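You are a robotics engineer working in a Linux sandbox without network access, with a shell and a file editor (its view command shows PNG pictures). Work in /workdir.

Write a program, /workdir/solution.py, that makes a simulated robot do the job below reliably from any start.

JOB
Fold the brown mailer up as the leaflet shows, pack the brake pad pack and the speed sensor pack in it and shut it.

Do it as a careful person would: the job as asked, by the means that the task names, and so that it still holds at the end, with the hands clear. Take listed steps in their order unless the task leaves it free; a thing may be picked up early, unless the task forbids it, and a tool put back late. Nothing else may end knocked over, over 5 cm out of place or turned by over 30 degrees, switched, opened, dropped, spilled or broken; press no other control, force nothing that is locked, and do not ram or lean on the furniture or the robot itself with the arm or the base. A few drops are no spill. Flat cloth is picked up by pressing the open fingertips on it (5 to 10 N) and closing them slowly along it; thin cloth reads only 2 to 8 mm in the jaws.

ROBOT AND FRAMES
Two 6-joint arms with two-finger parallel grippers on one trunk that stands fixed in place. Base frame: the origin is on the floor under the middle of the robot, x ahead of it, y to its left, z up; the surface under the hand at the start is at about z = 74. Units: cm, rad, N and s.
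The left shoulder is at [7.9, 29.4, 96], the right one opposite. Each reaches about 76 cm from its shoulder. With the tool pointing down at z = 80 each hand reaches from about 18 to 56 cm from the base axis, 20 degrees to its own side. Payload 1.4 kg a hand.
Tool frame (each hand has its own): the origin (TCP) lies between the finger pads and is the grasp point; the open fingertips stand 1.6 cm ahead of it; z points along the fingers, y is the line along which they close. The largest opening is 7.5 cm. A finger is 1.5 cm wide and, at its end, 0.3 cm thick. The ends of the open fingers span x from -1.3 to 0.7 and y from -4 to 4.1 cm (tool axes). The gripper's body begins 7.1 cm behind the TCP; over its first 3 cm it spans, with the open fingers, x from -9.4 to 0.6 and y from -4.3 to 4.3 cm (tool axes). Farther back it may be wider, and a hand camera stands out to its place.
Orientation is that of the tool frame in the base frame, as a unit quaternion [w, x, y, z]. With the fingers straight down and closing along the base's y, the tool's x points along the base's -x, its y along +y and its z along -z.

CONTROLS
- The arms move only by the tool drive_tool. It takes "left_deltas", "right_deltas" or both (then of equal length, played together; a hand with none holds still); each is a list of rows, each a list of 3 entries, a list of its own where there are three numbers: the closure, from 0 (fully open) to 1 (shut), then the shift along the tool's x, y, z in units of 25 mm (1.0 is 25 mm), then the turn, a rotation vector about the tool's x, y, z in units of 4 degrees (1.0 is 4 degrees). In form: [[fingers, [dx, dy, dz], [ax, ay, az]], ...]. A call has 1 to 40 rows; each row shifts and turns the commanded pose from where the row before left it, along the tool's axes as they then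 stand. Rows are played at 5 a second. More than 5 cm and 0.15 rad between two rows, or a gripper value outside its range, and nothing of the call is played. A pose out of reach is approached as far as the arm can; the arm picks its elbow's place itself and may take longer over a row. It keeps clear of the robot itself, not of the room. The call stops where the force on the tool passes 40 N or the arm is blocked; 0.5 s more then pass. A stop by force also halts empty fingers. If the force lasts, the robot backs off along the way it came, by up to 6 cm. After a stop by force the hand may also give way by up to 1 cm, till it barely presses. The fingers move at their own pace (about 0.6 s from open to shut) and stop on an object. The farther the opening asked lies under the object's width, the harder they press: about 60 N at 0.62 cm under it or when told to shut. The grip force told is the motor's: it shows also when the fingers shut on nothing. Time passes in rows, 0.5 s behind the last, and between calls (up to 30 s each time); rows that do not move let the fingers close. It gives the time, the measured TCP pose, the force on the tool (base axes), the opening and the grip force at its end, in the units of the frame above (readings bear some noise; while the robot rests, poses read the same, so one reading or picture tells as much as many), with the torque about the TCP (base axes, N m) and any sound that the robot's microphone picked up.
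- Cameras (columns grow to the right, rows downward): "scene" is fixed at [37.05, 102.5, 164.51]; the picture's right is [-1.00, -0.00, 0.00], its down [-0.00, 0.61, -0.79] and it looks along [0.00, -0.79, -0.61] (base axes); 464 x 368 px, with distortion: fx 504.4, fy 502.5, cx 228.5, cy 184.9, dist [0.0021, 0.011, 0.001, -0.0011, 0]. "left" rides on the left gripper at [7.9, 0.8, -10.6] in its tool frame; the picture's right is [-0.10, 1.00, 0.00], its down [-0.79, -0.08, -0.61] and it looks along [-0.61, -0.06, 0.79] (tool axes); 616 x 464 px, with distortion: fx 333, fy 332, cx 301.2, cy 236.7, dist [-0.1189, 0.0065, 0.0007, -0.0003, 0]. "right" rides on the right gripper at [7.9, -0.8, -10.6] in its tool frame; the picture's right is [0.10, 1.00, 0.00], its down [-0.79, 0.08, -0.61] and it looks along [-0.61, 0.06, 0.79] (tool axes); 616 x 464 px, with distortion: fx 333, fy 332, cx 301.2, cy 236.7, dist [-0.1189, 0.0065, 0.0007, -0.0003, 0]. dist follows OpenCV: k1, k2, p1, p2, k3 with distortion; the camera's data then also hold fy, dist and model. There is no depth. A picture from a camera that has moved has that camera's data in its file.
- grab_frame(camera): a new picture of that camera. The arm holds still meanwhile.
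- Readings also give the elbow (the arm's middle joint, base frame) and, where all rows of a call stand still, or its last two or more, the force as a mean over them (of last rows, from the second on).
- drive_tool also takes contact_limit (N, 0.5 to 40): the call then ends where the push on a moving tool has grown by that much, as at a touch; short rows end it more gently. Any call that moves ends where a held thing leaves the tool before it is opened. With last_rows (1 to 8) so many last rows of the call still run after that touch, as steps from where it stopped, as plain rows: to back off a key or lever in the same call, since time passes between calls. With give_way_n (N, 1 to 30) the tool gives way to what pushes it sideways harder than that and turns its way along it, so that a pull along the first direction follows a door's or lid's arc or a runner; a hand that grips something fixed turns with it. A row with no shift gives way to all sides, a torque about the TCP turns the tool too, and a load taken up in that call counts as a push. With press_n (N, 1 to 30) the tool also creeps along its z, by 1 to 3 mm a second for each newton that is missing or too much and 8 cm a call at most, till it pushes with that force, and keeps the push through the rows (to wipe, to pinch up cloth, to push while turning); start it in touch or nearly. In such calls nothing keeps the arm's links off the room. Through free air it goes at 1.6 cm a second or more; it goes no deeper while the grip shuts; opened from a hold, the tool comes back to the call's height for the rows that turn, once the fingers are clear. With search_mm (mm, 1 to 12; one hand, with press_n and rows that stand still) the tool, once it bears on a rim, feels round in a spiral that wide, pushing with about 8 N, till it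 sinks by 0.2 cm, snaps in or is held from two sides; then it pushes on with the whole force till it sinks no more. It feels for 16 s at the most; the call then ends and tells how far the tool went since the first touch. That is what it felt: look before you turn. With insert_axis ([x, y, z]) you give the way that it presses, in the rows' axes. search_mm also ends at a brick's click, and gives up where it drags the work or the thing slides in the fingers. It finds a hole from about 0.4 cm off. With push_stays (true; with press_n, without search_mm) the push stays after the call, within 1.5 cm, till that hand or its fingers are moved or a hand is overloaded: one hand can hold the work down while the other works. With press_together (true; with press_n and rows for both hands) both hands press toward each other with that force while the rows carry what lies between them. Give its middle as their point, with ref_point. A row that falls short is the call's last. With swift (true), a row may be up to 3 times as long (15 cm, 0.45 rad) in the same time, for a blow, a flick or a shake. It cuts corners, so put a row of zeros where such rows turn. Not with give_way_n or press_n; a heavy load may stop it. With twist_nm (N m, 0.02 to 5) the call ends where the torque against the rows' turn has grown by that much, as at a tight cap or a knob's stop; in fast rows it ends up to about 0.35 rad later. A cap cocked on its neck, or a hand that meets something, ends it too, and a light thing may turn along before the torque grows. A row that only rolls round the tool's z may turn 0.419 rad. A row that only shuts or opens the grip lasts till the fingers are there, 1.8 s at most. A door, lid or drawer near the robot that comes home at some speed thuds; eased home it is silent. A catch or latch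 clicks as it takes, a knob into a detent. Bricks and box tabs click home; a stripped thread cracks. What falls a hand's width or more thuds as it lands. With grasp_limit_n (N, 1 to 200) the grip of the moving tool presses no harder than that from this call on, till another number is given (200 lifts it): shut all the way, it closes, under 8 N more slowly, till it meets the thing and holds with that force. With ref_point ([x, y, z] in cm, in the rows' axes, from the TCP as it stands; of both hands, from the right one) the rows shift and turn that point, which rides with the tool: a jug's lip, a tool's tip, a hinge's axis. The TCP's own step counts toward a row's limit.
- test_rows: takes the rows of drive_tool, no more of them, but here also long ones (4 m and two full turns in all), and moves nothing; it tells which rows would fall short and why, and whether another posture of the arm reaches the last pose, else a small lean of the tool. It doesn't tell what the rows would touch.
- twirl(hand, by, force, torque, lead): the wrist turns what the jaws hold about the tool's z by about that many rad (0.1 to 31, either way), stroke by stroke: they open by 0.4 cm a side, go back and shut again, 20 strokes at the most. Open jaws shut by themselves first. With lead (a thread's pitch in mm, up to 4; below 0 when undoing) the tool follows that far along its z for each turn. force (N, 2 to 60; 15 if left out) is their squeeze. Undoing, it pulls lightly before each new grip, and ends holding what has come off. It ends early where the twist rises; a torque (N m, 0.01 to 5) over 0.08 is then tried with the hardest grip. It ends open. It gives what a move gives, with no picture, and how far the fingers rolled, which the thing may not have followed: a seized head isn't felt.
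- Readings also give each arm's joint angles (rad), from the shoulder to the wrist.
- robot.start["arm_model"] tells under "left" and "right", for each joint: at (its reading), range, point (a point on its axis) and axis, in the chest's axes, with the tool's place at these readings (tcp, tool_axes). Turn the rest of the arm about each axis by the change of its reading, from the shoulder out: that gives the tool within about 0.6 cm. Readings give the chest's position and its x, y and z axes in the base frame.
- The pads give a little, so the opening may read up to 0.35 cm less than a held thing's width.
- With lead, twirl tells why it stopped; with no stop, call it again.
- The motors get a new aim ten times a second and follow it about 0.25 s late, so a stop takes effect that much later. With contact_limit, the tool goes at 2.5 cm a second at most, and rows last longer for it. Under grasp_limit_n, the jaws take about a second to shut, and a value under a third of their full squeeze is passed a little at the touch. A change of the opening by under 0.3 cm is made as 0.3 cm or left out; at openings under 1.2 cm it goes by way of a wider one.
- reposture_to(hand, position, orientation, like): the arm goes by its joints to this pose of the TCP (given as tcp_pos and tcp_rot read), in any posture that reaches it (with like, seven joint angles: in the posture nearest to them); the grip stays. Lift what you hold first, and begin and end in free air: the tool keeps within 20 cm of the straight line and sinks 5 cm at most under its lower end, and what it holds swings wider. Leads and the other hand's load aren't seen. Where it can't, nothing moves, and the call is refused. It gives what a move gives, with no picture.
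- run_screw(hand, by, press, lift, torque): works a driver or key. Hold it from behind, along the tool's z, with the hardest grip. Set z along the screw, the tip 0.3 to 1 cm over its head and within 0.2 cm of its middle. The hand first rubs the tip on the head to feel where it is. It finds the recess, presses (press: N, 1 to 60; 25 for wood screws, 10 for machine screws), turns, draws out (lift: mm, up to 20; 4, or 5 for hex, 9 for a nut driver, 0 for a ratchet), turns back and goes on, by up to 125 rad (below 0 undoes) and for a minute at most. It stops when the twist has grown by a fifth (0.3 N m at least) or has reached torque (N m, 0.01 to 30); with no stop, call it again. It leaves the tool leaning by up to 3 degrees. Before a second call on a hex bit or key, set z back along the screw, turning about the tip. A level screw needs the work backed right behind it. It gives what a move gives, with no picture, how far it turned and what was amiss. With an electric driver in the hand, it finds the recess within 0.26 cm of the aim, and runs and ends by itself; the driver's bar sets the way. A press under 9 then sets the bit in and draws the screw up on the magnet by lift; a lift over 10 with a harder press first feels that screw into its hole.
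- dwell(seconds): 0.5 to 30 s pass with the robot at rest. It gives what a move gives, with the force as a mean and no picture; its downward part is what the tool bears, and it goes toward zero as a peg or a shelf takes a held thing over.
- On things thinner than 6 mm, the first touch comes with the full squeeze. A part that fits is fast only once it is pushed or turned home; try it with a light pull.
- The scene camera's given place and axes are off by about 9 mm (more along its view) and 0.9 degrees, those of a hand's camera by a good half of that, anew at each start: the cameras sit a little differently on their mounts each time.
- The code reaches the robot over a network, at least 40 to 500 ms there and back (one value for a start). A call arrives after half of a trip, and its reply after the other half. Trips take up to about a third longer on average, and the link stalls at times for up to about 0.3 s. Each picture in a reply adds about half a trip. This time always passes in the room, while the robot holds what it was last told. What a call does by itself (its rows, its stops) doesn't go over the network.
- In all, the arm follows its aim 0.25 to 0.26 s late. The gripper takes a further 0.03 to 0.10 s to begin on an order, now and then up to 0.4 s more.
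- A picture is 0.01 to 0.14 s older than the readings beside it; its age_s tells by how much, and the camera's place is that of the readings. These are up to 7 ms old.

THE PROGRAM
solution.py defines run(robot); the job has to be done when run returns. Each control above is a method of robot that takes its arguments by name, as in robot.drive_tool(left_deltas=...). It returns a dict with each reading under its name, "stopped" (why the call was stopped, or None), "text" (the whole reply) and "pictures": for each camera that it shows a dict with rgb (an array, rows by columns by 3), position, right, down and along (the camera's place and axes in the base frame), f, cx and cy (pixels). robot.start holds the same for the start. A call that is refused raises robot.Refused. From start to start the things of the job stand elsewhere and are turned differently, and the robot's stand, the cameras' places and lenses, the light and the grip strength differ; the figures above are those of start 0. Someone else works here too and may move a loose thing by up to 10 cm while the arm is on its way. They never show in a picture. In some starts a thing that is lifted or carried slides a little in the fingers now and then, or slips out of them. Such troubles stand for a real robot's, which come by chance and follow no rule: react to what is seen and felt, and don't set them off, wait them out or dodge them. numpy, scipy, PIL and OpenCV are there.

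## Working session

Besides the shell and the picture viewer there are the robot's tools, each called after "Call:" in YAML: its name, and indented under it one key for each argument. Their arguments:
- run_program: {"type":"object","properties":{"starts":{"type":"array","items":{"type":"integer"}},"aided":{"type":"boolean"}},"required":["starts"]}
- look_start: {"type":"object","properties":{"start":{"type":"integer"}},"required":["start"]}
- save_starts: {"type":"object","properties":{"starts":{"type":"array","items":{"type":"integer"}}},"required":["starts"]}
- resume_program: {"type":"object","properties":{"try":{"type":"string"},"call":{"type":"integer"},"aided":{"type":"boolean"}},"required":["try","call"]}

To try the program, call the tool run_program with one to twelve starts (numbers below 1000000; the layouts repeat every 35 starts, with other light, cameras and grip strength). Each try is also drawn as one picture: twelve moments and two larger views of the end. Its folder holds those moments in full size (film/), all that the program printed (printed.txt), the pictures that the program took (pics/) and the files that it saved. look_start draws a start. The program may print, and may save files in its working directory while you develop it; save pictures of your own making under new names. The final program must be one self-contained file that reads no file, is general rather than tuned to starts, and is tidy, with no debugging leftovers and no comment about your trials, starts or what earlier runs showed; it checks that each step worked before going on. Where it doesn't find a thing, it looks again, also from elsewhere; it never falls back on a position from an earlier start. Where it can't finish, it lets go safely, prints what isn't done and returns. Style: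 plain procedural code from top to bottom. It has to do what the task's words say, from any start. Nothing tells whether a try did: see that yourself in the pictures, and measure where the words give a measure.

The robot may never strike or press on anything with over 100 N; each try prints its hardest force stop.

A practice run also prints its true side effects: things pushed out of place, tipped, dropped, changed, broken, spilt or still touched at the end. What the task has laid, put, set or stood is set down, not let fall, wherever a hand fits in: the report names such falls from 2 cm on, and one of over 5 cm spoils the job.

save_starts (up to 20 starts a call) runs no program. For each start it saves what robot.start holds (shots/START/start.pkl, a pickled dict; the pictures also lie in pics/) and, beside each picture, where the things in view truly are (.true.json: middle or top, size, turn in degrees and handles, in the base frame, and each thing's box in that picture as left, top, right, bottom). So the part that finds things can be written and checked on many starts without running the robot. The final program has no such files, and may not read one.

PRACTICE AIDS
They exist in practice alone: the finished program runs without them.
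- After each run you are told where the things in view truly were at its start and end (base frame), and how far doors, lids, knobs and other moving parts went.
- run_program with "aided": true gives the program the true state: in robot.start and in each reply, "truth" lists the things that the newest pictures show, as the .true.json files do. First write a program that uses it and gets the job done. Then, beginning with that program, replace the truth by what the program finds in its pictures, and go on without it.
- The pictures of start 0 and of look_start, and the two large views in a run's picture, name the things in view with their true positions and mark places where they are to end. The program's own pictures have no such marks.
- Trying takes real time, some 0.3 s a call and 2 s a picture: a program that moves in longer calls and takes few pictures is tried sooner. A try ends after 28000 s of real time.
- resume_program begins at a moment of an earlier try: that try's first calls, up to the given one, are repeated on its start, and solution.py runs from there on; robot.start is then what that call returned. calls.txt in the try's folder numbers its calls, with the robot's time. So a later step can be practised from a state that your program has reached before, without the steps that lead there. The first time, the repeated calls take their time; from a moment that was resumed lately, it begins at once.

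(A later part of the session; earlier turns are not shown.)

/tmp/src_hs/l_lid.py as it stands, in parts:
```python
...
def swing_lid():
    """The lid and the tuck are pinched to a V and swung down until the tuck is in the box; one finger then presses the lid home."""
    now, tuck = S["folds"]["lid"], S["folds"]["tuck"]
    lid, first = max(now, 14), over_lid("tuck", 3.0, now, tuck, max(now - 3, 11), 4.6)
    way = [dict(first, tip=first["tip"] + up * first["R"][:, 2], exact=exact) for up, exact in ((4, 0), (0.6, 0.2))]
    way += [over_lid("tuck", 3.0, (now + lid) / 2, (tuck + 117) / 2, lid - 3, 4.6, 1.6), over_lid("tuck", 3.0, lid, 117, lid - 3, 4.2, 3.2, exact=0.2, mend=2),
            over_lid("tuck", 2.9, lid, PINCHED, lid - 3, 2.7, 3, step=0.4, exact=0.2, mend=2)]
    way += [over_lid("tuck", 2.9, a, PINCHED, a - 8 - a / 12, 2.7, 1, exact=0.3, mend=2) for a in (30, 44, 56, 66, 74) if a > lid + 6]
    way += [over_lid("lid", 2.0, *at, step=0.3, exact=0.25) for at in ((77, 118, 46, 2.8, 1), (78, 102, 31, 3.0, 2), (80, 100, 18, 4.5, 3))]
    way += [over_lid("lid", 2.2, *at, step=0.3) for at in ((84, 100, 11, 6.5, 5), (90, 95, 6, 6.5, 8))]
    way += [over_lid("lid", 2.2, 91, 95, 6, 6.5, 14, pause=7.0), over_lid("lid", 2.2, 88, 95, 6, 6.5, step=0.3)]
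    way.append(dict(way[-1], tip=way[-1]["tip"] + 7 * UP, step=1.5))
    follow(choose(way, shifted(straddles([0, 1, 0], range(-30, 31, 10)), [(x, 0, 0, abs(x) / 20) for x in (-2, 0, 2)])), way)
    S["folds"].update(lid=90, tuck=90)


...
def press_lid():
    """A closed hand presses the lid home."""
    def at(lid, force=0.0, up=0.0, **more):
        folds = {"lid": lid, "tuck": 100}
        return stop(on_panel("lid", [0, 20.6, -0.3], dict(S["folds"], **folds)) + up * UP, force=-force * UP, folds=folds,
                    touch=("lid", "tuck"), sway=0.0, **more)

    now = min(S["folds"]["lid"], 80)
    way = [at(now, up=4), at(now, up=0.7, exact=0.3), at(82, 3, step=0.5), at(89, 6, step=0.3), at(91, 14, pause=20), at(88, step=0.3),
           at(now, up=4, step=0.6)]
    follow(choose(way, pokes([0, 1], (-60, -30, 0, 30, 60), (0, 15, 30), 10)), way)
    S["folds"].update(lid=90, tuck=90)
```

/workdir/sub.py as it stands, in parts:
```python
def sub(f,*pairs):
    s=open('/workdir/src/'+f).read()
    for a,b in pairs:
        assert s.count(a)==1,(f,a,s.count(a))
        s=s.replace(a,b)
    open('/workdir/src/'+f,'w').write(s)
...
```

```bash
cd /workdir && cat v/hs_80.txt | cut -c1-100 | awk '/columns/{print; next} {if ($0 ~ /[lr][3-9]/) print}' | head -120
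```

```text
overbend_front 0 columns: y [8, 16, 24, 32] within: x [28, 33, 38, 43, 48]
 -180 .. .. l3 l7 l9 | .. .. l3 l7 l9 | .. .. l0 l1 l9 | .. .. .. .. ..
 -160 .. .. l4 l7 l9 | .. .. l4 l9 l9 | .. .. l4 l9 l9 | .. .. .. l5 l2
 -140 .. l0 l3 l8 l8 | .. l0 l6 l9 l9 | .. l0 l8 l9 l9 | .. l0 l7 l9 l7
 -120 .. l2 l4 l4 r0 | .. .. l5 l9 l6 | .. .. l8 l8 l9 | .. l2 l8 l9 l8
 -100 .. .. l1 r0 r2 | .. .. l7 l0 r2 | .. .. l6 l6 l5 | .. .. l6 l9 l4
  -80 .. .. .. r5 r3 | .. .. l2 r3 r7 | .. .. l5 r3 r5 | .. .. l8 r2 r2
  -60 .. r0 r3 r6 r2 | .. r1 r6 r9 r6 | .. r3 r5 r8 r7 | .. r3 r6 r7 r7
  -40 r0 r6 r7 r3 r0 | r6 r7 r9 r9 r4 | r8 r9 r9 r9 r9 | r8 r9 r9 r9 r7
  -20 r9 r9 r3 .. .. | r8 r9 r9 r6 r0 | r8 r9 r9 r7 r6 | r8 r9 r9 r9 r3
    0 r8 r3 .. .. .. | r9 r9 r5 r0 .. | r9 r9 r9 r5 .. | r9 r9 r8 r5 ..
   20 r1 .. .. .. .. | r9 r4 .. .. .. | r9 r8 r5 r0 .. | r9 r9 r5 r0 ..
   40 .. .. .. .. .. | r6 r0 .. .. .. | r9 r6 r1 .. .. | r9 r8 .. .. ..
   60 .. .. .. .. .. | r5 r0 .. .. .. | r8 r2 .. .. .. | r8 .. .. .. ..
   80 r0 .. .. .. .. | r3 .. .. .. .. | r3 .. .. .. .. | .. .. .. .. ..
  120 .. l0 l1 l5 l4 | .. .. l1 .. .. | .. .. .. .. .. | .. .. .. .. ..
  140 .. .. l3 l4 l8 | .. .. l0 l0 l0 | .. .. .. .. .. | .. .. .. .. ..
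  160 .. .. l3 l6 l9 | .. .. l3 l4 l9 | .. .. .. .. .. | .. .. .. .. ..
fold_ear 1 columns: y [8, 16, 24, 32] within: x [28, 33, 38, 43, 48]
 -160 .. .. .. .. .. | .. .. .. r0 r2 | .. .. .. r0 r2 | .. .. .. r0 r6
   40 l4 l0 .. .. .. | l4 l3 .. .. .. | l0 .. .. .. .. | .. .. .. .. ..
   60 l4 .. .. .. .. | l9 l5 l0 .. .. | l8 l4 l3 .. .. | l5 l1 .. .. ..
   80 .. .. .. .. .. | .. l1 .. .. .. | .. l6 l2 .. .. | l3 .. .. .. ..
fold_ear 2 columns: y [8, 16, 24, 32] within: x [28, 33, 38, 43, 48]
 -100 .. .. .. .. .. | .. .. r0 .. .. | .. .. r0 r2 r1 | .. .. .. r2 r4
  -80 .. .. .. .. .. | .. .. .. .. .. | .. r1 r0 .. .. | .. r2 r5 r1 ..
   60 l3 .. .. .. .. | l5 l2 .. .. .. | l3 .. .. .. .. | .. .. .. .. ..
   80 l4 .. .. .. .. | l7 l1 .. .. .. | l6 l4 .. .. .. | l3 .. .. .. ..
  100 l6 l1 .. .. .. | l6 l1 .. .. .. | l9 .. .. .. .. | .. .. .. .. ..
fold_ear 3 columns: y [8, 16, 24, 32] within: x [28, 33, 38, 43, 48]
 -100 .. l3 l2 .. .. | .. l3 l2 .. .. | .. l3 .. .. .. | .. .. .. .. ..
  -80 .. l7 l5 l3 .. | .. l9 l7 l3 .. | .. l8 l4 l1 .. | .. l2 .. .. ..
  -60 .. l1 l2 l1 .. | .. l7 l4 l3 .. | l0 l9 l6 l0 .. | l2 l2 .. .. ..
fold_ear 4 columns: y [8, 16, 24, 32] within: x [28, 33, 38, 43, 48]
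 -140 .. .. l5 l4 .. | .. .. l1 l4 .. | .. .. .. .. .. | .. .. .. .. ..
 -120 .. l5 l9 l6 l1 | .. l4 l9 l9 l7 | .. .. l9 l9 l4 | .. .. .. .. ..
 -100 .. l4 l9 l5 l0 | .. l3 l9 l9 l5 | .. l6 l9 l9 l7 | .. l2 l5 .. ..
  -80 .. .. l2 l3 l1 | .. .. l1 l6 l1 | .. .. l3 l7 l2 | .. l2 l3 .. ..
   40 .. .. .. .. .. | .. .. r0 .. .. | .. .. .. r1 .. | .. .. r1 r3 ..
raise_side 5 columns: y [8, 16, 24, 32] within: x [28, 33, 38, 43, 48]
 -120 .. l9 l7 l2 .. | .. l2 .. .. .. | .. .. .. .. .. | .. .. .. .. ..
 -100 .. l8 l9 l7 l0 | .. l8 l9 l8 l5 | .. l3 l2 l2 .. | .. .. .. .. ..
  -80 .. .. l9 l6 l1 | .. l3 l9 l6 l1 | .. l0 l9 l7 l2 | .. .. l3 .. ..
   60 .. .. .. .. .. | .. .. .. .. r0 | .. .. .. .. r4 | .. .. .. r5 r9
raise_side 6 columns: y [8, 16, 24, 32] within: x [28, 33, 38, 43, 48]
 -120 .. .. .. .. .. | .. .. .. .. r3 | .. .. .. .. r8 | .. .. .. r5 r9
 -100 .. .. .. .. .. | .. .. .. .. .. | .. .. r3 .. .. | .. r2 r8 r3 r0
   60 l4 .. .. .. .. | l4 l2 .. .. .. | .. .. .. .. .. | .. .. .. .. ..
   80 l6 .. .. .. .. | l4 l1 .. .. .. | .. l1 .. .. .. | .. .. .. .. ..
  100 l0 l1 .. .. .. | l3 .. .. .. .. | .. .. .. .. .. | .. .. .. .. ..
roll_side 7 columns: y [8, 16, 24, 32] within: x [28, 33, 38, 43, 48]
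 -120 .. .. .. .. .. | .. .. .. .. r3 | .. .. .. .. .. | .. .. .. .. ..
roll_side 8 columns: y [8, 16, 24, 32] within: x [28, 33, 38, 43, 48]
 -120 .. .. .. l7 .. | .. .. .. .. .. | .. .. .. .. .. | .. .. .. .. ..
 -100 .. .. l1 l6 l0 | .. .. l2 l9 l7 | .. .. l3 l8 l1 | .. .. .. .. ..
  -80 .. .. .. .. .. | .. .. .. l6 l1 | .. .. .. l9 l8 | .. .. .. .. ..
crease_tuck 9 columns: y [8, 16, 24, 32] within: x [28, 33, 38, 43, 48]
 -140 .. r4 .. .. .. | .. .. .. .. .. | .. .. .. .. .. | .. .. .. .. ..
 -120 r2 .. .. .. .. | r1 r5 .. .. .. | .. r0 r0 r0 .. | .. .. .. .. ..
 -100 .. l2 l4 .. .. | .. r3 l0 .. .. | .. r5 r2 .. .. | .. r0 r0 .. ..
  -80 .. .. .. .. .. | .. r0 l0 l2 l0 | .. r2 l4 l4 l0 | .. l0 l0 .. ..
  120 l4 l0 .. .. .. | l2 .. .. .. .. | .. .. .. .. .. | .. .. .. .. ..
palm_tuck 10 columns: y [8, 16, 24, 32] within: x [28, 33, 38, 43, 48]
 -180 l9 l9 l9 l9 l9 | l9 l9 l9 l9 l9 | l8 l9 l9 l9 l7 | l2 l8 l7 l5 l0
 -160 l9 l9 l9 l9 l9 | l9 l9 l9 l9 l9 | l9 l9 l9 l9 l9 | l5 l9 l9 l9 l9
 -140 l9 l9 l9 l9 l9 | l9 l9 l9 l9 l9 | l9 l9 l9 l9 l9 | l9 l9 l9 l9 l9
 -120 l9 l9 l9 l9 l9 | l9 l9 l9 l9 l9 | l9 l9 l9 l9 l9 | l9 l9 l9 l9 l9
 -100 l9 l9 l9 l9 l9 | l9 l9 l9 l9 l9 | l9 l9 l9 l9 l9 | l9 l9 l9 l9 l9
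  -80 r9 l9 l9 l9 l9 | l9 l9 l9 l9 l9 | l9 l9 l9 l9 l9 | l9 l9 l9 l9 l9
  -60 r9 l9 l9 l9 l9 | l9 l9 l9 l9 l9 | l9 l9 l9 l9 l9 | l9 l9 l9 l9 l9
  -40 r9 r9 l9 l7 l6 | l9 l9 l9 l9 l9 | l9 l9 l9 l9 l9 | l9 l9 l9 l9 l9
  -20 r9 r7 r2 .. .. | l3 l5 l5 l5 l0 | l5 l9 l9 l9 l9 | l9 l9 l9 l9 l9
    0 r8 r4 .. .. .. | r0 .. .. .. .. | l1 l3 l2 l0 .. | l2 l9 l9 l9 l5
   20 r5 r1 .. .. .. | .. .. .. .. .. | .. .. .. .. .. | l1 l1 .. .. ..
  140 l0 l7 l1 .. .. | l0 l2 .. .. .. | .. .. .. .. .. | .. .. .. .. ..
  160 l8 l9 l9 l9 .. | l8 l9 l9 l6 .. | l5 l6 l3 .. .. | .. .. .. .. ..
fold_wing 11 columns: y [8, 16, 24, 32] within: x [28, 33, 38, 43, 48]
 -100 .. l7 l4 .. .. | .. l1 l0 .. .. | .. .. .. .. .. | .. .. .. .. ..
  -80 .. l9 l7 l3 .. | .. l9 l9 l7 .. | .. l5 l4 l2 .. | .. l1 .. .. ..
  -60 .. .. l1 .. .. | .. l5 l3 l2 .. | .. l9 l5 .. .. | l4 l7 l0 .. ..
   60 .. .. .. .. .. | .. .. .. .. .. | .. .. .. r0 r4 | .. .. .. r1 r5
   80 .. .. .. .. .. | .. .. .. .. .. | .. .. r1 .. .. | .. .. r5 r3 ..
fold_wing 12 columns: y [8, 16, 24, 32] within: x [28, 33, 38, 43, 48]
 -160 .. .. .. .. .. | .. .. .. .. r7 | .. .. .. .. r5 | .. .. .. .. r5
 -140 .. .. .. .. .. | .. .. .. .. .. | .. .. r0 r7 r2 | .. .. r2 r5 r5
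 -120 .. .. .. .. .. | .. .. .. .. .. | .. .. .. .. .. | .. r8 r5 .. ..
   60 l6 l2 .. .. .. | l4 l1 .. .. .. | l1 .. .. .. .. | .. .. .. .. ..
   80 .. l2 .. .. .. | .. l6 l0 .. .. | .. l3 l1 .. .. | l1 l0 .. .. ..
swing_lid 13 columns: y [8, 16, 24, 32] within: x [28, 33, 38, 43, 48]
 -180 l4 l4 l4 l3 l3 | l4 l4 l4 l4 l3 | l4 l4 l4 l3 l3 | l4 l4 l3 l3 l3
 -160 l2 l4 l4 l4 l3 | l2 l4 l4 l4 l3 | l2 l4 l4 l4 l3 | l3 l4 l4 l4 l3
 -140 .. l2 l4 l4 l4 | .. l2 l4 l4 l3 | .. l2 l4 l4 l4 | l0 l2 l4 l4 l4
 -120 .. l0 l4 l4 .. | .. l0 l4 l4 l4 | .. l0 l4 l4 l4 | .. l0 l4 l4 l4
 -100 .. .. l4 l4 l2 | .. .. l4 l4 l4 | .. .. l2 l4 l4 | .. .. l4 l4 l4
  -80 .. .. l4 l4 l2 | .. .. l4 l4 l3 | .. .. l4 l4 l4 | .. .. l2 l4 l4
  -60 .. .. l4 l3 l3 | .. l0 l4 l4 l3 | .. l0 l4 l4 l4 | .. l0 l4 l4 l4
  -40 .. r0 l4 l3 l3 | .. l1 l4 l4 l3 | .. l2 l4 l4 l3 | .. l2 l4 l4 l4
  -20 .. r3 l2 l2 l2 | .. l3 l3 l3 l3 | l2 l4 l4 l4 l3 | l2 l4 l4 l4 l3
    0 .. .. .. .. .. | .. .. l1 l1 l1 | l2 l3 l3 l2 l2 | l4 l4 l4 l4 l3
   20 .. .. .. .. .. | .. .. .. .. .. | l1 l1 l1 .. .. | l3 l3 l2 l2 l1
  140 l4 l3 l3 l2 l1 | l4 l3 l2 l1 l1 | l2 l2 l1 .. .. | l0 .. .. .. ..
  160 l4 l4 l4 l3 l2 | l4 l4 l4 l3 l3 | l4 l4 l3 l2 l2 | l3 l2 l1 l1 l1
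```

```bash
cd /workdir && cat trc.py | head -12; python3 trc.py 144_start1026 295 340 l | cut -c1-200; python3 trc.py 144_start1026 318 340 r | cut -c1-200
```

```text
import sys,glob,pickle,numpy as np
np.set_printoptions(precision=1,suppress=True,linewidth=220)
d=glob.glob('/workdir/runs/%s*'%sys.argv[1])[0]; a,b=int(sys.argv[2]),int(sys.argv[3]); hands=[h for h in ('left','right') if h[0] in (sys.argv[4] if len(sys.argv)>4 else 'lr')]
f=open(d+'/trace.pkl','rb')
while True:
    try: r=pickle.load(f)
    except EOFError: break
    if a<=r['t']<=b:
        c,s=np.cos(np.radians(r['box'][2])),np.sin(np.radians(r['box'][2])); B=np.array([[c,-s,0],[s,c,0],[0,0,1]])
        print(('%d t%.0f '%(r['n'],r['t'])+' | '.join('%s %s F%s w%s op%.2f/%.2f sq%.0f'%(h[0],r[h]['tip'],(B.T@r[h]['F']).round(),(B.T@r[h]['want'][:3]).round(),r[h]['op'],r[h]['asked'],r[h]['sq']) for h in hands)+(' STOP '+r['stopped'][11:60] if r['stopped'] else '')).replace('. ',' ').replace('.]',']').replace('  ',' ').replace('  ',' ').replace('[ ','[').replace(' ]',']'))
135 t296 l [3 9.4 0.1] F[-1 2 24] w[0 0 -20] op0.00/0.00 sq40
136 t298 l [3 9.4 0.1] F[-1 1 24] w[0 0 -20] op0.00/0.00 sq40
137 t300 l [3 9.4 0.1] F[-2 1 24] w[0 0 -20] op0.00/0.00 sq39
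138 t301 l [2.9 9.5 0.1] F[-1 2 24] w[0 0 -20] op0.00/0.00 sq40
139 t303 l [2.9 9.5 0.1] F[-2 1 25] w[0 0 -20] op0.00/0.00 sq40
140 t305 l [2.9 9.4 0.1] F[-1 1 23] w[0 0 -20] op0.00/0.00 sq39
141 t307 l [2.9 9.4 0.1] F[-0 2 25] w[0 0 -20] op0.00/0.00 sq40
142 t308 l [2.9 9.4 0.1] F[-1 2 25] w[0 0 -20] op0.00/0.00 sq39
143 t310 l [2.9 9.4 0.1] F[-1 3 24] w[0 0 -20] op0.00/0.00 sq40
144 t312 l [2.9 9.4 0.1] F[-0 3 24] w[0 0 -20] op0.00/0.00 sq40
145 t315 l [2.9 9.4 0.1] F[-0 1 24] w[0 0 -20] op0.00/0.00 sq39
146 t318 l [2.9 9.4 0.1] F[-1 1 24] w[0 0 -20] op0.00/0.00 sq39
148 t320 l [3 9.3 0.1] F[-0 1 24] w[0 0 -20] op0.00/0.00 sq40
149 t321 l [3 9.3 0.1] F[-1 1 24] w[0 0 -20] op0.00/0.00 sq39
150 t322 l [3 9.3 0.1] F[0 2 24] w[0 0 -20] op0.00/0.00 sq40
151 t322 l [3 9.3 0.1] F[0 1 24] w[0 0 -20] op0.00/0.00 sq39
152 t323 l [3 9.3 0.1] F[0 2 25] w[0 0 -20] op0.00/0.00 sq39
153 t325 l [3 9.3 0.1] F[-1 2 24] w[0 0 -20] op0.00/0.00 sq39
154 t330 l [3.2 8.7 0.9] F[1 -0 1] w[0 0 -20] op0.00/0.00 sq0 STOP row 23 (left hand): the force on the tool passed 
155 t332 l [3 9.2 0] F[0 -0 24] w[0 0 -20] op0.00/0.00 sq0
156 t334 l [3 9.2 0] F[1 -0 25] w[0 0 -20] op0.00/0.00 sq0
157 t336 l [3 8.7 0.6] F[1 -1 6] w[0 0 0] op0.00/0.00 sq0
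158 t338 l [3.5 11 5.4] F[-2 -0 -4] w[0 0 0] op0.00/0.00 sq0
148 t320 r [-0.2 -7.4 3.7] F[0 -3 3] w[0 0 0] op5.02/5.00 sq0
149 t321 r [0 -7.5 3.3] F[-6 1 4] w[0 0 0] op5.02/5.00 sq0
150 t322 r [0 -7.5 3.3] F[-2 -0 -4] w[0 0 0] op5.02/5.00 sq0
151 t322 r [-0.1 -7.4 3.3] F[-2 1 -6] w[0 0 0] op5.02/5.00 sq0
152 t323 r [-0.1 -7.5 3.4] F[-1 1 -6] w[0 0 0] op5.02/5.00 sq0
153 t325 r [-0.1 -7 4.1] F[6 -4 -4] w[0 0 0] op0.48/0.00 sq5
154 t330 r [-0.1 5 13.3] F[2 1 2] w[-0 4 -15] op0.20/0.00 sq51 STOP row 23 (left hand): the force on the tool passed 
155 t332 r [-0.1 5.1 13.1] F[1 2 -0] w[0 0 0] op0.20/0.00 sq51
156 t334 r [-0.5 5.5 12.8] F[1 -5 5] w[-0 4 -15] op0.20/0.00 sq50
157 t336 r [-0.5 5.6 12.8] F[-0 -5 8] w[-0 4 -15] op0.22/0.00 sq51
158 t338 r [-0.7 6.2 12.9] F[-2 -4 6] w[-0 4 -15] op0.20/0.00 sq51
```

```bash
cd /workdir && python3 trc.py 144_start1025 1362 1392 | cut -c1-150 | awk '{print}' | sed 's/| r.*//' | tail -14;  python3 trc.py 144_start1033 1338 1362 r | cut -c1-150 | tail -8; python3 trc.py 144_start1027 1388 1412 | cut -c1-170 | tail -8; cat v/hs_60.txt | cut -c1-100 | awk '/columns/{print; next} {if ($0 ~ /[lr][3-9]/) print}' | awk '/palm_tuck|swing_lid|overbend/{skip=1;next} /columns/{skip=0} !skip'
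```

```text
649 t1362 l [-1.8 -2.8 8.9] F[2 -1 5] w[-0 1 -1] op2.76/2.70 sq3 
650 t1364 l [-1.8 -3 7.5] F[2 1 5] w[-0 1 -1] op2.76/2.70 sq2 
651 t1366 l [-1.8 -3.2 8.1] F[0 0 -5] w[-0 1 -1] op2.76/2.80 sq4 
652 t1369 l [-1.6 -3.6 7.9] F[-6 -4 3] w[-0 1 -2] op2.88/3.00 sq4 
653 t1370 l [-1.8 -4 7.4] F[-1 -1 5] w[-0 1 -2] op2.82/3.00 sq1 
654 t1371 l [-2.1 -4.2 7.2] F[6 5 -1] w[-0 1 -2] op2.82/3.00 sq1 
655 t1374 l [-2 -4.3 7.2] F[-6 -6 2] w[-0 1 -3] op4.56/4.50 sq1 
656 t1375 l [-2.1 -5.1 6.8] F[-0 0 -3] w[-0 1 -3] op4.56/4.50 sq0 
657 t1384 l [-2.1 -5.7 5.4] F[1 -4 15] w[-0 1 -14] op6.44/6.50 sq0 
658 t1385 l [-2.1 -5.7 5.4] F[-0 -4 15] w[-0 1 -14] op6.44/6.50 sq0 
659 t1388 l [-1.6 -6.1 13] F[1 -1 -4] w[0 0 0] op6.44/6.50 sq0 
633 t1341 r [-0 -4.2 7.4] F[7 -3 1] w[-0 1 -2] op3.10/3.00 sq1
634 t1342 r [-0.1 -4.2 7.5] F[-1 3 3] w[-0 1 -2] op3.10/3.00 sq1
635 t1343 r [-0.1 -4.4 7.3] F[-2 2 4] w[-0 1 -2] op3.10/3.00 sq0
636 t1346 r [-0 -4.8 6.9] F[7 -6 2] w[-0 1 -3] op4.52/4.50 sq1
637 t1346 r [0 -5.2 6.8] F[2 -2 -2] w[-0 1 -3] op4.52/4.50 sq1
638 t1355 r [0.2 -5.9 5.4] F[1 -6 14] w[-0 1 -14] op6.44/6.50 sq0
639 t1357 r [0.2 -5.9 5.4] F[1 -5 16] w[-0 1 -14] op6.44/6.50 sq0
640 t1360 r [-0.1 -6.2 13] F[-0 -1 -5] w[0 0 0] op6.47/6.50 sq0
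637 t1389 l [-26.5 -3 24.5] F[2 -1 1] w[0 0 0] op7.50/7.50 sq0 | r [-0.3 -3 8] F[-2 0 6] w[-0 1 -1] op2.76/2.70 sq3
638 t1390 l [-26.5 -3 24.5] F[2 -1 1] w[0 0 0] op7.50/7.50 sq0 | r [-0.2 -3.1 7.7] F[0 -2 6] w[-0 1 -1] op2.76/2.70 sq3
639 t1393 l [-26.5 -3 24.5] F[2 -0 0] w[0 0 0] op7.50/7.50 sq0 | r [-0.3 -3 8.5] F[1 2 -4] w[-0 1 -1] op2.76/2.80 sq3
640 t1396 l [-26.5 -3 24.5] F[1 -0 1] w[0 0 0] op7.50/7.50 sq0 | r [-0.3 -3.5 8.1] F[8 -5 3] w[-0 1 -2] op2.96/3.00 sq3
641 t1399 l [-26.6 -3 24.4] F[2 0 1] w[0 0 0] op7.50/7.50 sq0 | r [-0.2 -4.1 7.6] F[8 -4 2] w[-0 1 -3] op4.38/4.50 sq0
642 t1408 l [-26.5 -3.1 24.4] F[1 -1 1] w[0 0 0] op7.50/7.50 sq0 | r [-0.1 -5.4 5.4] F[1 -4 14] w[-0 1 -14] op6.62/6.50 sq0
643 t1410 l [-26.5 -3.1 24.5] F[2 -1 0] w[0 0 0] op7.50/7.50 sq0 | r [-0.1 -5.4 5.4] F[-0 -3 14] w[-0 1 -14] op6.62/6.50 sq0
```

```bash
cd /workdir && python3 - <<'E'
exec(open('/workdir/sub.py').read())
sub('l_lid.py',("14, pause=7.0)","14, pause=20)"))
E
sleep 60; pgrep -f hs2.py | wc -l; cat v/hs_60.txt | cut -c1-100 | awk '/columns/{print; next} {if ($0 ~ /[lr][2-9]/) print}' | awk '/palm_tuck|swing_lid|overbend/{skip=1;next} /columns/{skip=0} !skip'; sed -n 85,160p src/h_find.py; cat src/i_packs.py | sed -n 1,177p | grep -n "^def \|\"\"\"" | cut -c1-170
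```

```text
0
fold_ear 1 columns: y [8, 14, 20, 26] within: x [36, 40, 44, 48]
 -140 .. .. .. .. | .. .. .. .. | .. r0 r0 .. | .. r3 r3 r0
 -130 .. .. .. .. | .. .. .. .. | r0 .. .. .. | r2 r0 r0 ..
fold_ear 2 columns: y [8, 14, 20, 26] within: x [36, 40, 44, 48]
 -130 .. .. r1 r2 | .. .. .. r1 | .. .. .. r0 | .. .. .. r0
 -120 .. .. r2 r2 | .. .. r2 r3 | .. .. r0 r3 | .. .. r0 r0
 -110 .. r0 r1 r1 | .. r0 r5 r3 | .. r0 r6 r6 | .. r0 r1 r5
 -100 .. r0 .. .. | .. r2 r2 r1 | .. r7 r6 r6 | .. r5 r7 r8
  -90 r0 r0 .. .. | r0 r1 r1 r0 | r4 r6 r4 r2 | r3 r9 r9 r7
  -80 .. .. .. .. | r1 r1 .. .. | r5 r4 r1 r1 | r8 r7 r6 r4
  -70 .. .. .. .. | r1 .. .. .. | r4 r1 r1 .. | r6 r6 r3 ..
  -60 .. .. .. .. | .. .. .. .. | r1 r0 r0 .. | r6 r4 r0 ..
fold_ear 3 columns: y [8, 14, 20, 26] within: x [36, 40, 44, 48]
 -100 l7 l0 .. .. | l2 .. .. .. | l2 .. .. .. | .. .. .. ..
  -90 l7 l7 l3 .. | l7 l7 .. .. | l4 l2 .. .. | l5 .. .. ..
  -80 l8 l6 l7 l4 | l8 l7 l7 l2 | l7 l7 l2 .. | l4 l2 .. ..
  -70 l8 l8 l5 l6 | l8 l8 l6 l7 | l6 l6 l7 l8 | l7 l8 l1 ..
  -60 l4 l7 l6 l4 | l8 l8 l8 l6 | l8 l8 l9 .. | l9 l5 .. ..
fold_ear 4 columns: y [8, 14, 20, 26] within: x [36, 40, 44, 48]
 -140 l7 l6 l4 .. | .. l5 l2 .. | .. l2 l1 .. | .. .. .. ..
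 -130 l7 l9 l9 l4 | l2 l9 l8 l2 | .. l8 l6 l1 | .. l6 .. ..
 -120 l9 l9 l9 l9 | l9 l9 l9 l7 | l4 l9 l9 l6 | l0 l9 l8 ..
 -110 l9 l9 l9 l9 | l9 l9 l9 l9 | l9 l9 l9 l9 | l9 l9 l9 l3
 -100 l9 l9 l9 l9 | l9 l9 l9 l9 | l9 l9 l9 l9 | l9 l9 l9 l6
  -90 l5 l9 l9 l9 | l5 l9 l9 l9 | l7 l9 l9 l9 | l9 l9 l9 l2
  -80 .. l7 l7 l8 | .. l7 l9 l9 | .. l6 l9 l9 | l2 l9 l9 ..
  -70 .. l1 l5 l6 | .. l0 l7 l8 | .. l0 l7 l8 | .. l2 l1 ..
  -60 .. .. l3 l4 | .. .. l5 l6 | .. .. l5 .. | .. .. .. ..
raise_side 5 columns: y [8, 14, 20, 26] within: x [36, 40, 44, 48]
 -130 l2 .. .. .. | .. .. .. .. | .. .. .. .. | .. .. .. ..
 -120 l9 l2 l2 .. | l2 l0 .. .. | .. .. .. .. | .. .. .. ..
 -110 l9 l9 l9 l2 | l9 l9 l2 l2 | l2 l2 .. .. | .. .. .. ..
 -100 l9 l9 l9 l9 | l9 l9 l9 l9 | l9 l9 l8 l2 | l2 l2 l1 ..
  -90 l9 l9 l9 l9 | l9 l9 l9 l9 | l9 l9 l9 l9 | l8 l9 l9 l2
  -80 l9 l9 l9 l9 | l9 l9 l9 l9 | l8 l9 l9 l9 | l3 l9 l9 ..
  -70 .. l1 l9 l9 | .. l7 l9 l8 | l1 l9 l9 l8 | l7 l9 l1 ..
  -60 .. .. .. l9 | .. .. .. l6 | .. .. l9 .. | .. l5 .. ..
raise_side 6 columns: y [8, 14, 20, 26] within: x [36, 40, 44, 48]
 -130 .. .. .. .. | .. .. .. r1 | .. .. r1 r6 | .. .. r1 r9
 -120 .. .. .. .. | .. .. .. r7 | .. .. r3 r9 | .. r2 r9 r9
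 -110 .. .. .. .. | .. .. r3 .. | .. r2 r8 r3 | .. r8 r9 r8
 -100 .. .. .. .. | .. .. .. .. | r1 r3 .. .. | r2 r5 r3 r3
  -90 .. .. .. .. | .. .. .. .. | .. .. .. .. | r2 .. .. ..
roll_side 7 columns: y [8, 14, 20, 26] within: x [36, 40, 44, 48]
 -120 .. .. .. .. | .. .. .. r4 | .. .. .. .. | .. .. .. ..
 -110 .. .. .. .. | .. .. .. .. | .. .. r4 r5 | .. .. .. ..
 -100 .. .. .. .. | .. .. .. .. | .. r0 .. .. | .. r4 .. ..
  -90 .. .. .. .. | .. .. .. .. | .. .. .. .. | .. r2 .. ..
roll_side 8 columns: y [8, 14, 20, 26] within: x [36, 40, 44, 48]
 -120 .. l6 l8 .. | .. l7 .. .. | .. .. .. .. | .. .. .. ..
 -110 .. l6 l9 l9 | .. l7 l9 l8 | .. l8 l4 .. | .. .. .. ..
 -100 .. l7 l9 l9 | .. l7 l9 l9 | .. l8 l9 l9 | .. l3 .. ..
  -90 .. l6 l8 l9 | .. l8 l9 l9 | .. l7 l9 l9 | .. l7 l9 l3
  -80 .. l4 l8 l6 | .. l4 l9 l9 | .. l3 l9 l9 | .. l3 l9 l9
  -70 .. .. l2 l1 | .. .. l4 l8 | .. .. l5 l9 | .. .. l9 l6
  -60 .. .. .. .. | .. .. .. l4 | .. .. .. l6 | .. .. l0 l2
crease_tuck 9 columns: y [8, 14, 20, 26] within: x [36, 40, 44, 48]
 -140 r2 r0 r0 .. | .. .. .. .. | .. .. .. .. | .. .. .. ..
 -130 r8 r3 r0 .. | r4 r1 r0 r0 | .. .. .. .. | .. .. .. ..
 -120 r5 r2 .. .. | r8 r7 r3 r1 | r3 r2 r1 r1 | .. .. .. ..
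 -110 r4 r2 .. .. | r7 r5 r3 r0 | r8 r7 r6 r3 | r1 r2 r3 r0
 -100 r3 r2 l0 .. | r6 r4 r2 .. | r8 r7 r4 r1 | r5 r7 r1 ..
  -90 r3 l4 l4 l4 | r5 r2 r0 l0 | r9 r5 r1 .. | r8 .. .. ..
  -80 r2 l0 l4 l2 | r4 r2 l4 l4 | r7 l4 l4 l4 | l4 l4 l0 ..
  -70 r0 .. l0 l0 | r2 .. l2 l4 | .. .. l4 l2 | l4 l4 l0 ..
fold_wing 11 columns: y [8, 14, 20, 26] within: x [36, 40, 44, 48]
 -100 l6 l3 .. .. | l3 .. .. .. | .. .. .. .. | .. .. .. ..
  -90 l9 l9 l7 l1 | l6 l4 l0 .. | l2 l1 .. .. | .. .. .. ..
  -80 l9 l8 l7 l6 | l9 l9 l9 l6 | l7 l7 l4 l1 | l2 l0 .. ..
  -70 .. l4 l3 l2 | l9 l9 l6 l3 | l9 l9 l9 l7 | l7 l7 l5 l0
  -60 l0 l2 l0 .. | l2 .. l4 l2 | l9 l9 l9 .. | l9 l6 .. ..
fold_wing 12 columns: y [8, 14, 20, 26] within: x [36, 40, 44, 48]
 -140 .. .. .. .. | .. .. .. .. | .. .. r1 r7 | .. r8 r8 r5
 -130 .. .. .. .. | .. .. .. .. | .. .. r4 .. | r3 r7 r8 r5
 -120 .. .. .. .. | .. .. .. .. | .. .. .. .. | r7 r8 r3 ..
 -110 .. .. .. .. | .. .. .. .. | .. .. .. .. | r3 .. .. ..
    cut = np.abs(view["p"][2] + rays[:, 2] * first_hits(view["p"], rays, *placed(S["box"], S["folds"]))[1] - floor - 6) < 2

    def misses(x, size):
        corners = (np.array(list(np.ndindex(2, 2, 2))) - [0.5, 0.5, 0]) * size @ turn("yz", x[[4, 3]]).T + x[:3]
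        beyond = ((project(view, corners) @ ways).max(0) - extent) * pixel
        return np.r_[np.where(cut & (beyond > 0), 0.15, 1) * beyond, (x[2] - floor) * (0.4 if held else 2), x[4] * (0.005 if held else 1)]

    for size in (PACKS[name], PACKS[name][[0, 2, 1]]):
        for yaw in (0, 60, 120):
            best = least_squares(misses, [*middle[:2], floor, yaw, 0], x_scale=[1, 1, 1, 15, 15], max_nfev=15, args=(size,))
            sights.append({"at": best.x[:3], "yaw": best.x[3], "size": size, "miss": np.sqrt(np.mean(best.fun ** 2)) + pixel + 0.1 * (size[2] > 2)})
    return min(sights, key=lambda sight: sight["miss"])


def note_pack(name, views):
    """Notes where a pack lies, if one of some views shows it well; else it counts as lost."""
    sight = min([sight_pack(name, view) for view in views], key=lambda sight: sight["miss"])
    S["packs"].pop(name, None)
    if sight["miss"] < 0.8:
        S["packs"][name] = sight
    return name in S["packs"]


def patches(name, view):
    """The places on the table's level where a view shows a small patch of a pack's colour."""
    count, labels = cv2.connectedComponents(grown(view["paints"][name], 7).astype(np.uint8))
    spreads = [on_level(view, np.argwhere(view["paints"][name] & (labels == k))[:, ::-1], TABLE + 1) for k in range(1, count)]
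    return [places.mean(0) for places in sorted(spreads, key=len, reverse=True) if len(places) > 10 and places.std(0).max() < 4.5]


def seek_pack(name, views):
    """Finds a pack in some views, or by a close look at the patches of its colour in them and in the scene picture."""
    if note_pack(name, views):
        return True
    withdraw()
    tried = []
    for place in [place for view in [scene_view()] + views for place in patches(name, view)]:
        if len(tried) < 5 and S["inside"][cell(place)] > -15 and all(np.linalg.norm(place - other) > 7 for other in tried):
            way = [stop(to_mailer(place), opening=JAW)]
            plan = best_plan(way, overlooks(way[0]["tip"]))
            if plan:
                tried.append(place)
                travel(plan["hand"], in_room(plan, way)[0])
                if note_pack(name, [look(plan["hand"])]):
                    return True
    return False


SWEEPS = ((-0.8, -0.05, 0.7), (-0.45, 0.3, 1.0, 1.7))


def survey():
    """Finds the blank, the table and the packs, and with the blank as a gauge the arms' errors."""
    views, unknown = [], S["spread"]
    for headings in SWEEPS:
        views += look_round(headings)
        S["box"], match = find_blank(views)
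        S["spread"] = unknown
        if match > 0.35 and track(views, stir=2.5):
            for hand in HANDS:
                fit_fingers(hand, [view for view in views if view["hand"] == hand])
            views = [developed(view) for view in views]
            map_table(views)
            if all([seek_pack(name, views) for name in PACKS]):
                return
        S["box"] = np.array([200.0, 0, 0])
    raise Hitch("could not find the mailer and both packs")
5:def at_pack(x, y, yaw, height, **more):
6:    """The stop of a hand over a pack that lies, in the mailer's frame, with its length along a heading."""
10:def pose_in_mailer(pack):
14:def find_pack(name):
15:    """Makes sure that a pack's place is known, by looking from here or else from elsewhere."""
22:def taking_way(name, pose, height):
30:def putting_way(name, pose, floor, height):
38:def between(a, b):
39:    """Some stops on the straight way from one stop to another."""
43:def plan_carry(name, goals, height, least=0.15):
44:    """How a hand takes a pack to the first of some goals (x, y, heading, floor) that it can: (plan, turn, goal), or None."""
56:def carry_pack(name, plan, half, goal, height):
57:    """Takes a pack, as it is seen from above it, and sets it down, as it is seen in the hand."""
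92:def sliding_way(name, toward, aside=0.0):
93:    """A fingertip, pressing on a pack so far from its middle, slides it by a step in the mailer's frame."""
101:def from_shoulder(places):
102:    """The level lines to some places from the nearer shoulder."""
106:def draw_nearer(name):
107:    """Slides a pack that no hand can take toward where one can."""
119:def in_the_way(places):
120:    """Whether packs at some places would be in the way of the mailer or the hands."""
124:def park(name):
125:    """Sets a pack aside, where it is out of the way and easy to take again."""
145:def in_box(name):
149:def stowed(name):
150:    """Whether a pack lies in the box and leaves room for the tuck behind the front wall."""
154:def push_back(name):
155:    """Slides a pack in the box away from the front wall, while the other hand holds the box."""
164:def put_in(name, side):
165:    """Lays a pack in one half of the box."""
```

```bash
cd /workdir && ls && wc -l src/*.py && cat final.py && cat mk.sh
```

```text
cal0.pkl
cal10.pkl
cal_off.py
err0.pkl
err0.py
err1.py
exp.py
exp_a.py
exp_full.py
exp_lift.py
final.py
fit0.py
hs.py
hs2.py
kin.py
kp.py
last.sh
lg.sh
lib0.py
maps
mk.sh
mos.py
ob.py
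off.py
old
ov.py
ov2.py
pics
pr.sh
runs
shots
sm.py
solution.py
src
start0
sub.py
t.py
t2.py
t3.py
tips0.py
tips1.py
top.py
tr.py
trc.py
v
   317 src/a_arm.py
   140 src/d_model.py
   231 src/e_plan.py
   365 src/f_cam.py
   140 src/g_hands.py
   151 src/h_find.py
   177 src/i_packs.py
   118 src/j_place.py
   304 src/k_fold.py
   123 src/l_lid.py
   116 src/m_job.py
   130 src/x_dev.py
  2312 total
import glob,re,subprocess
s=''.join(open(f).read() for f in sorted(glob.glob('/workdir/src/[a-w]_*.py')))
s=s.replace(" or S.get('verbose',0)>1","")
s=re.sub(r'(?m)^ *dev_\w+\(.*\)\n','',s)
s=re.sub(r'\n{4,}','\n\n\n',s)
assert 'dev_' not in s and 'verbose' not in s
compile(s,'solution.py','exec')
open('/workdir/solution.py','w').write(s)
open('/workdir/old/final_last.py','w').write(s)
print(len(s.split('\n')),'lines')
cd /workdir; cat src/[a-w]_*.py src/x_dev.py ${1:-exp.py} > solution.py
```

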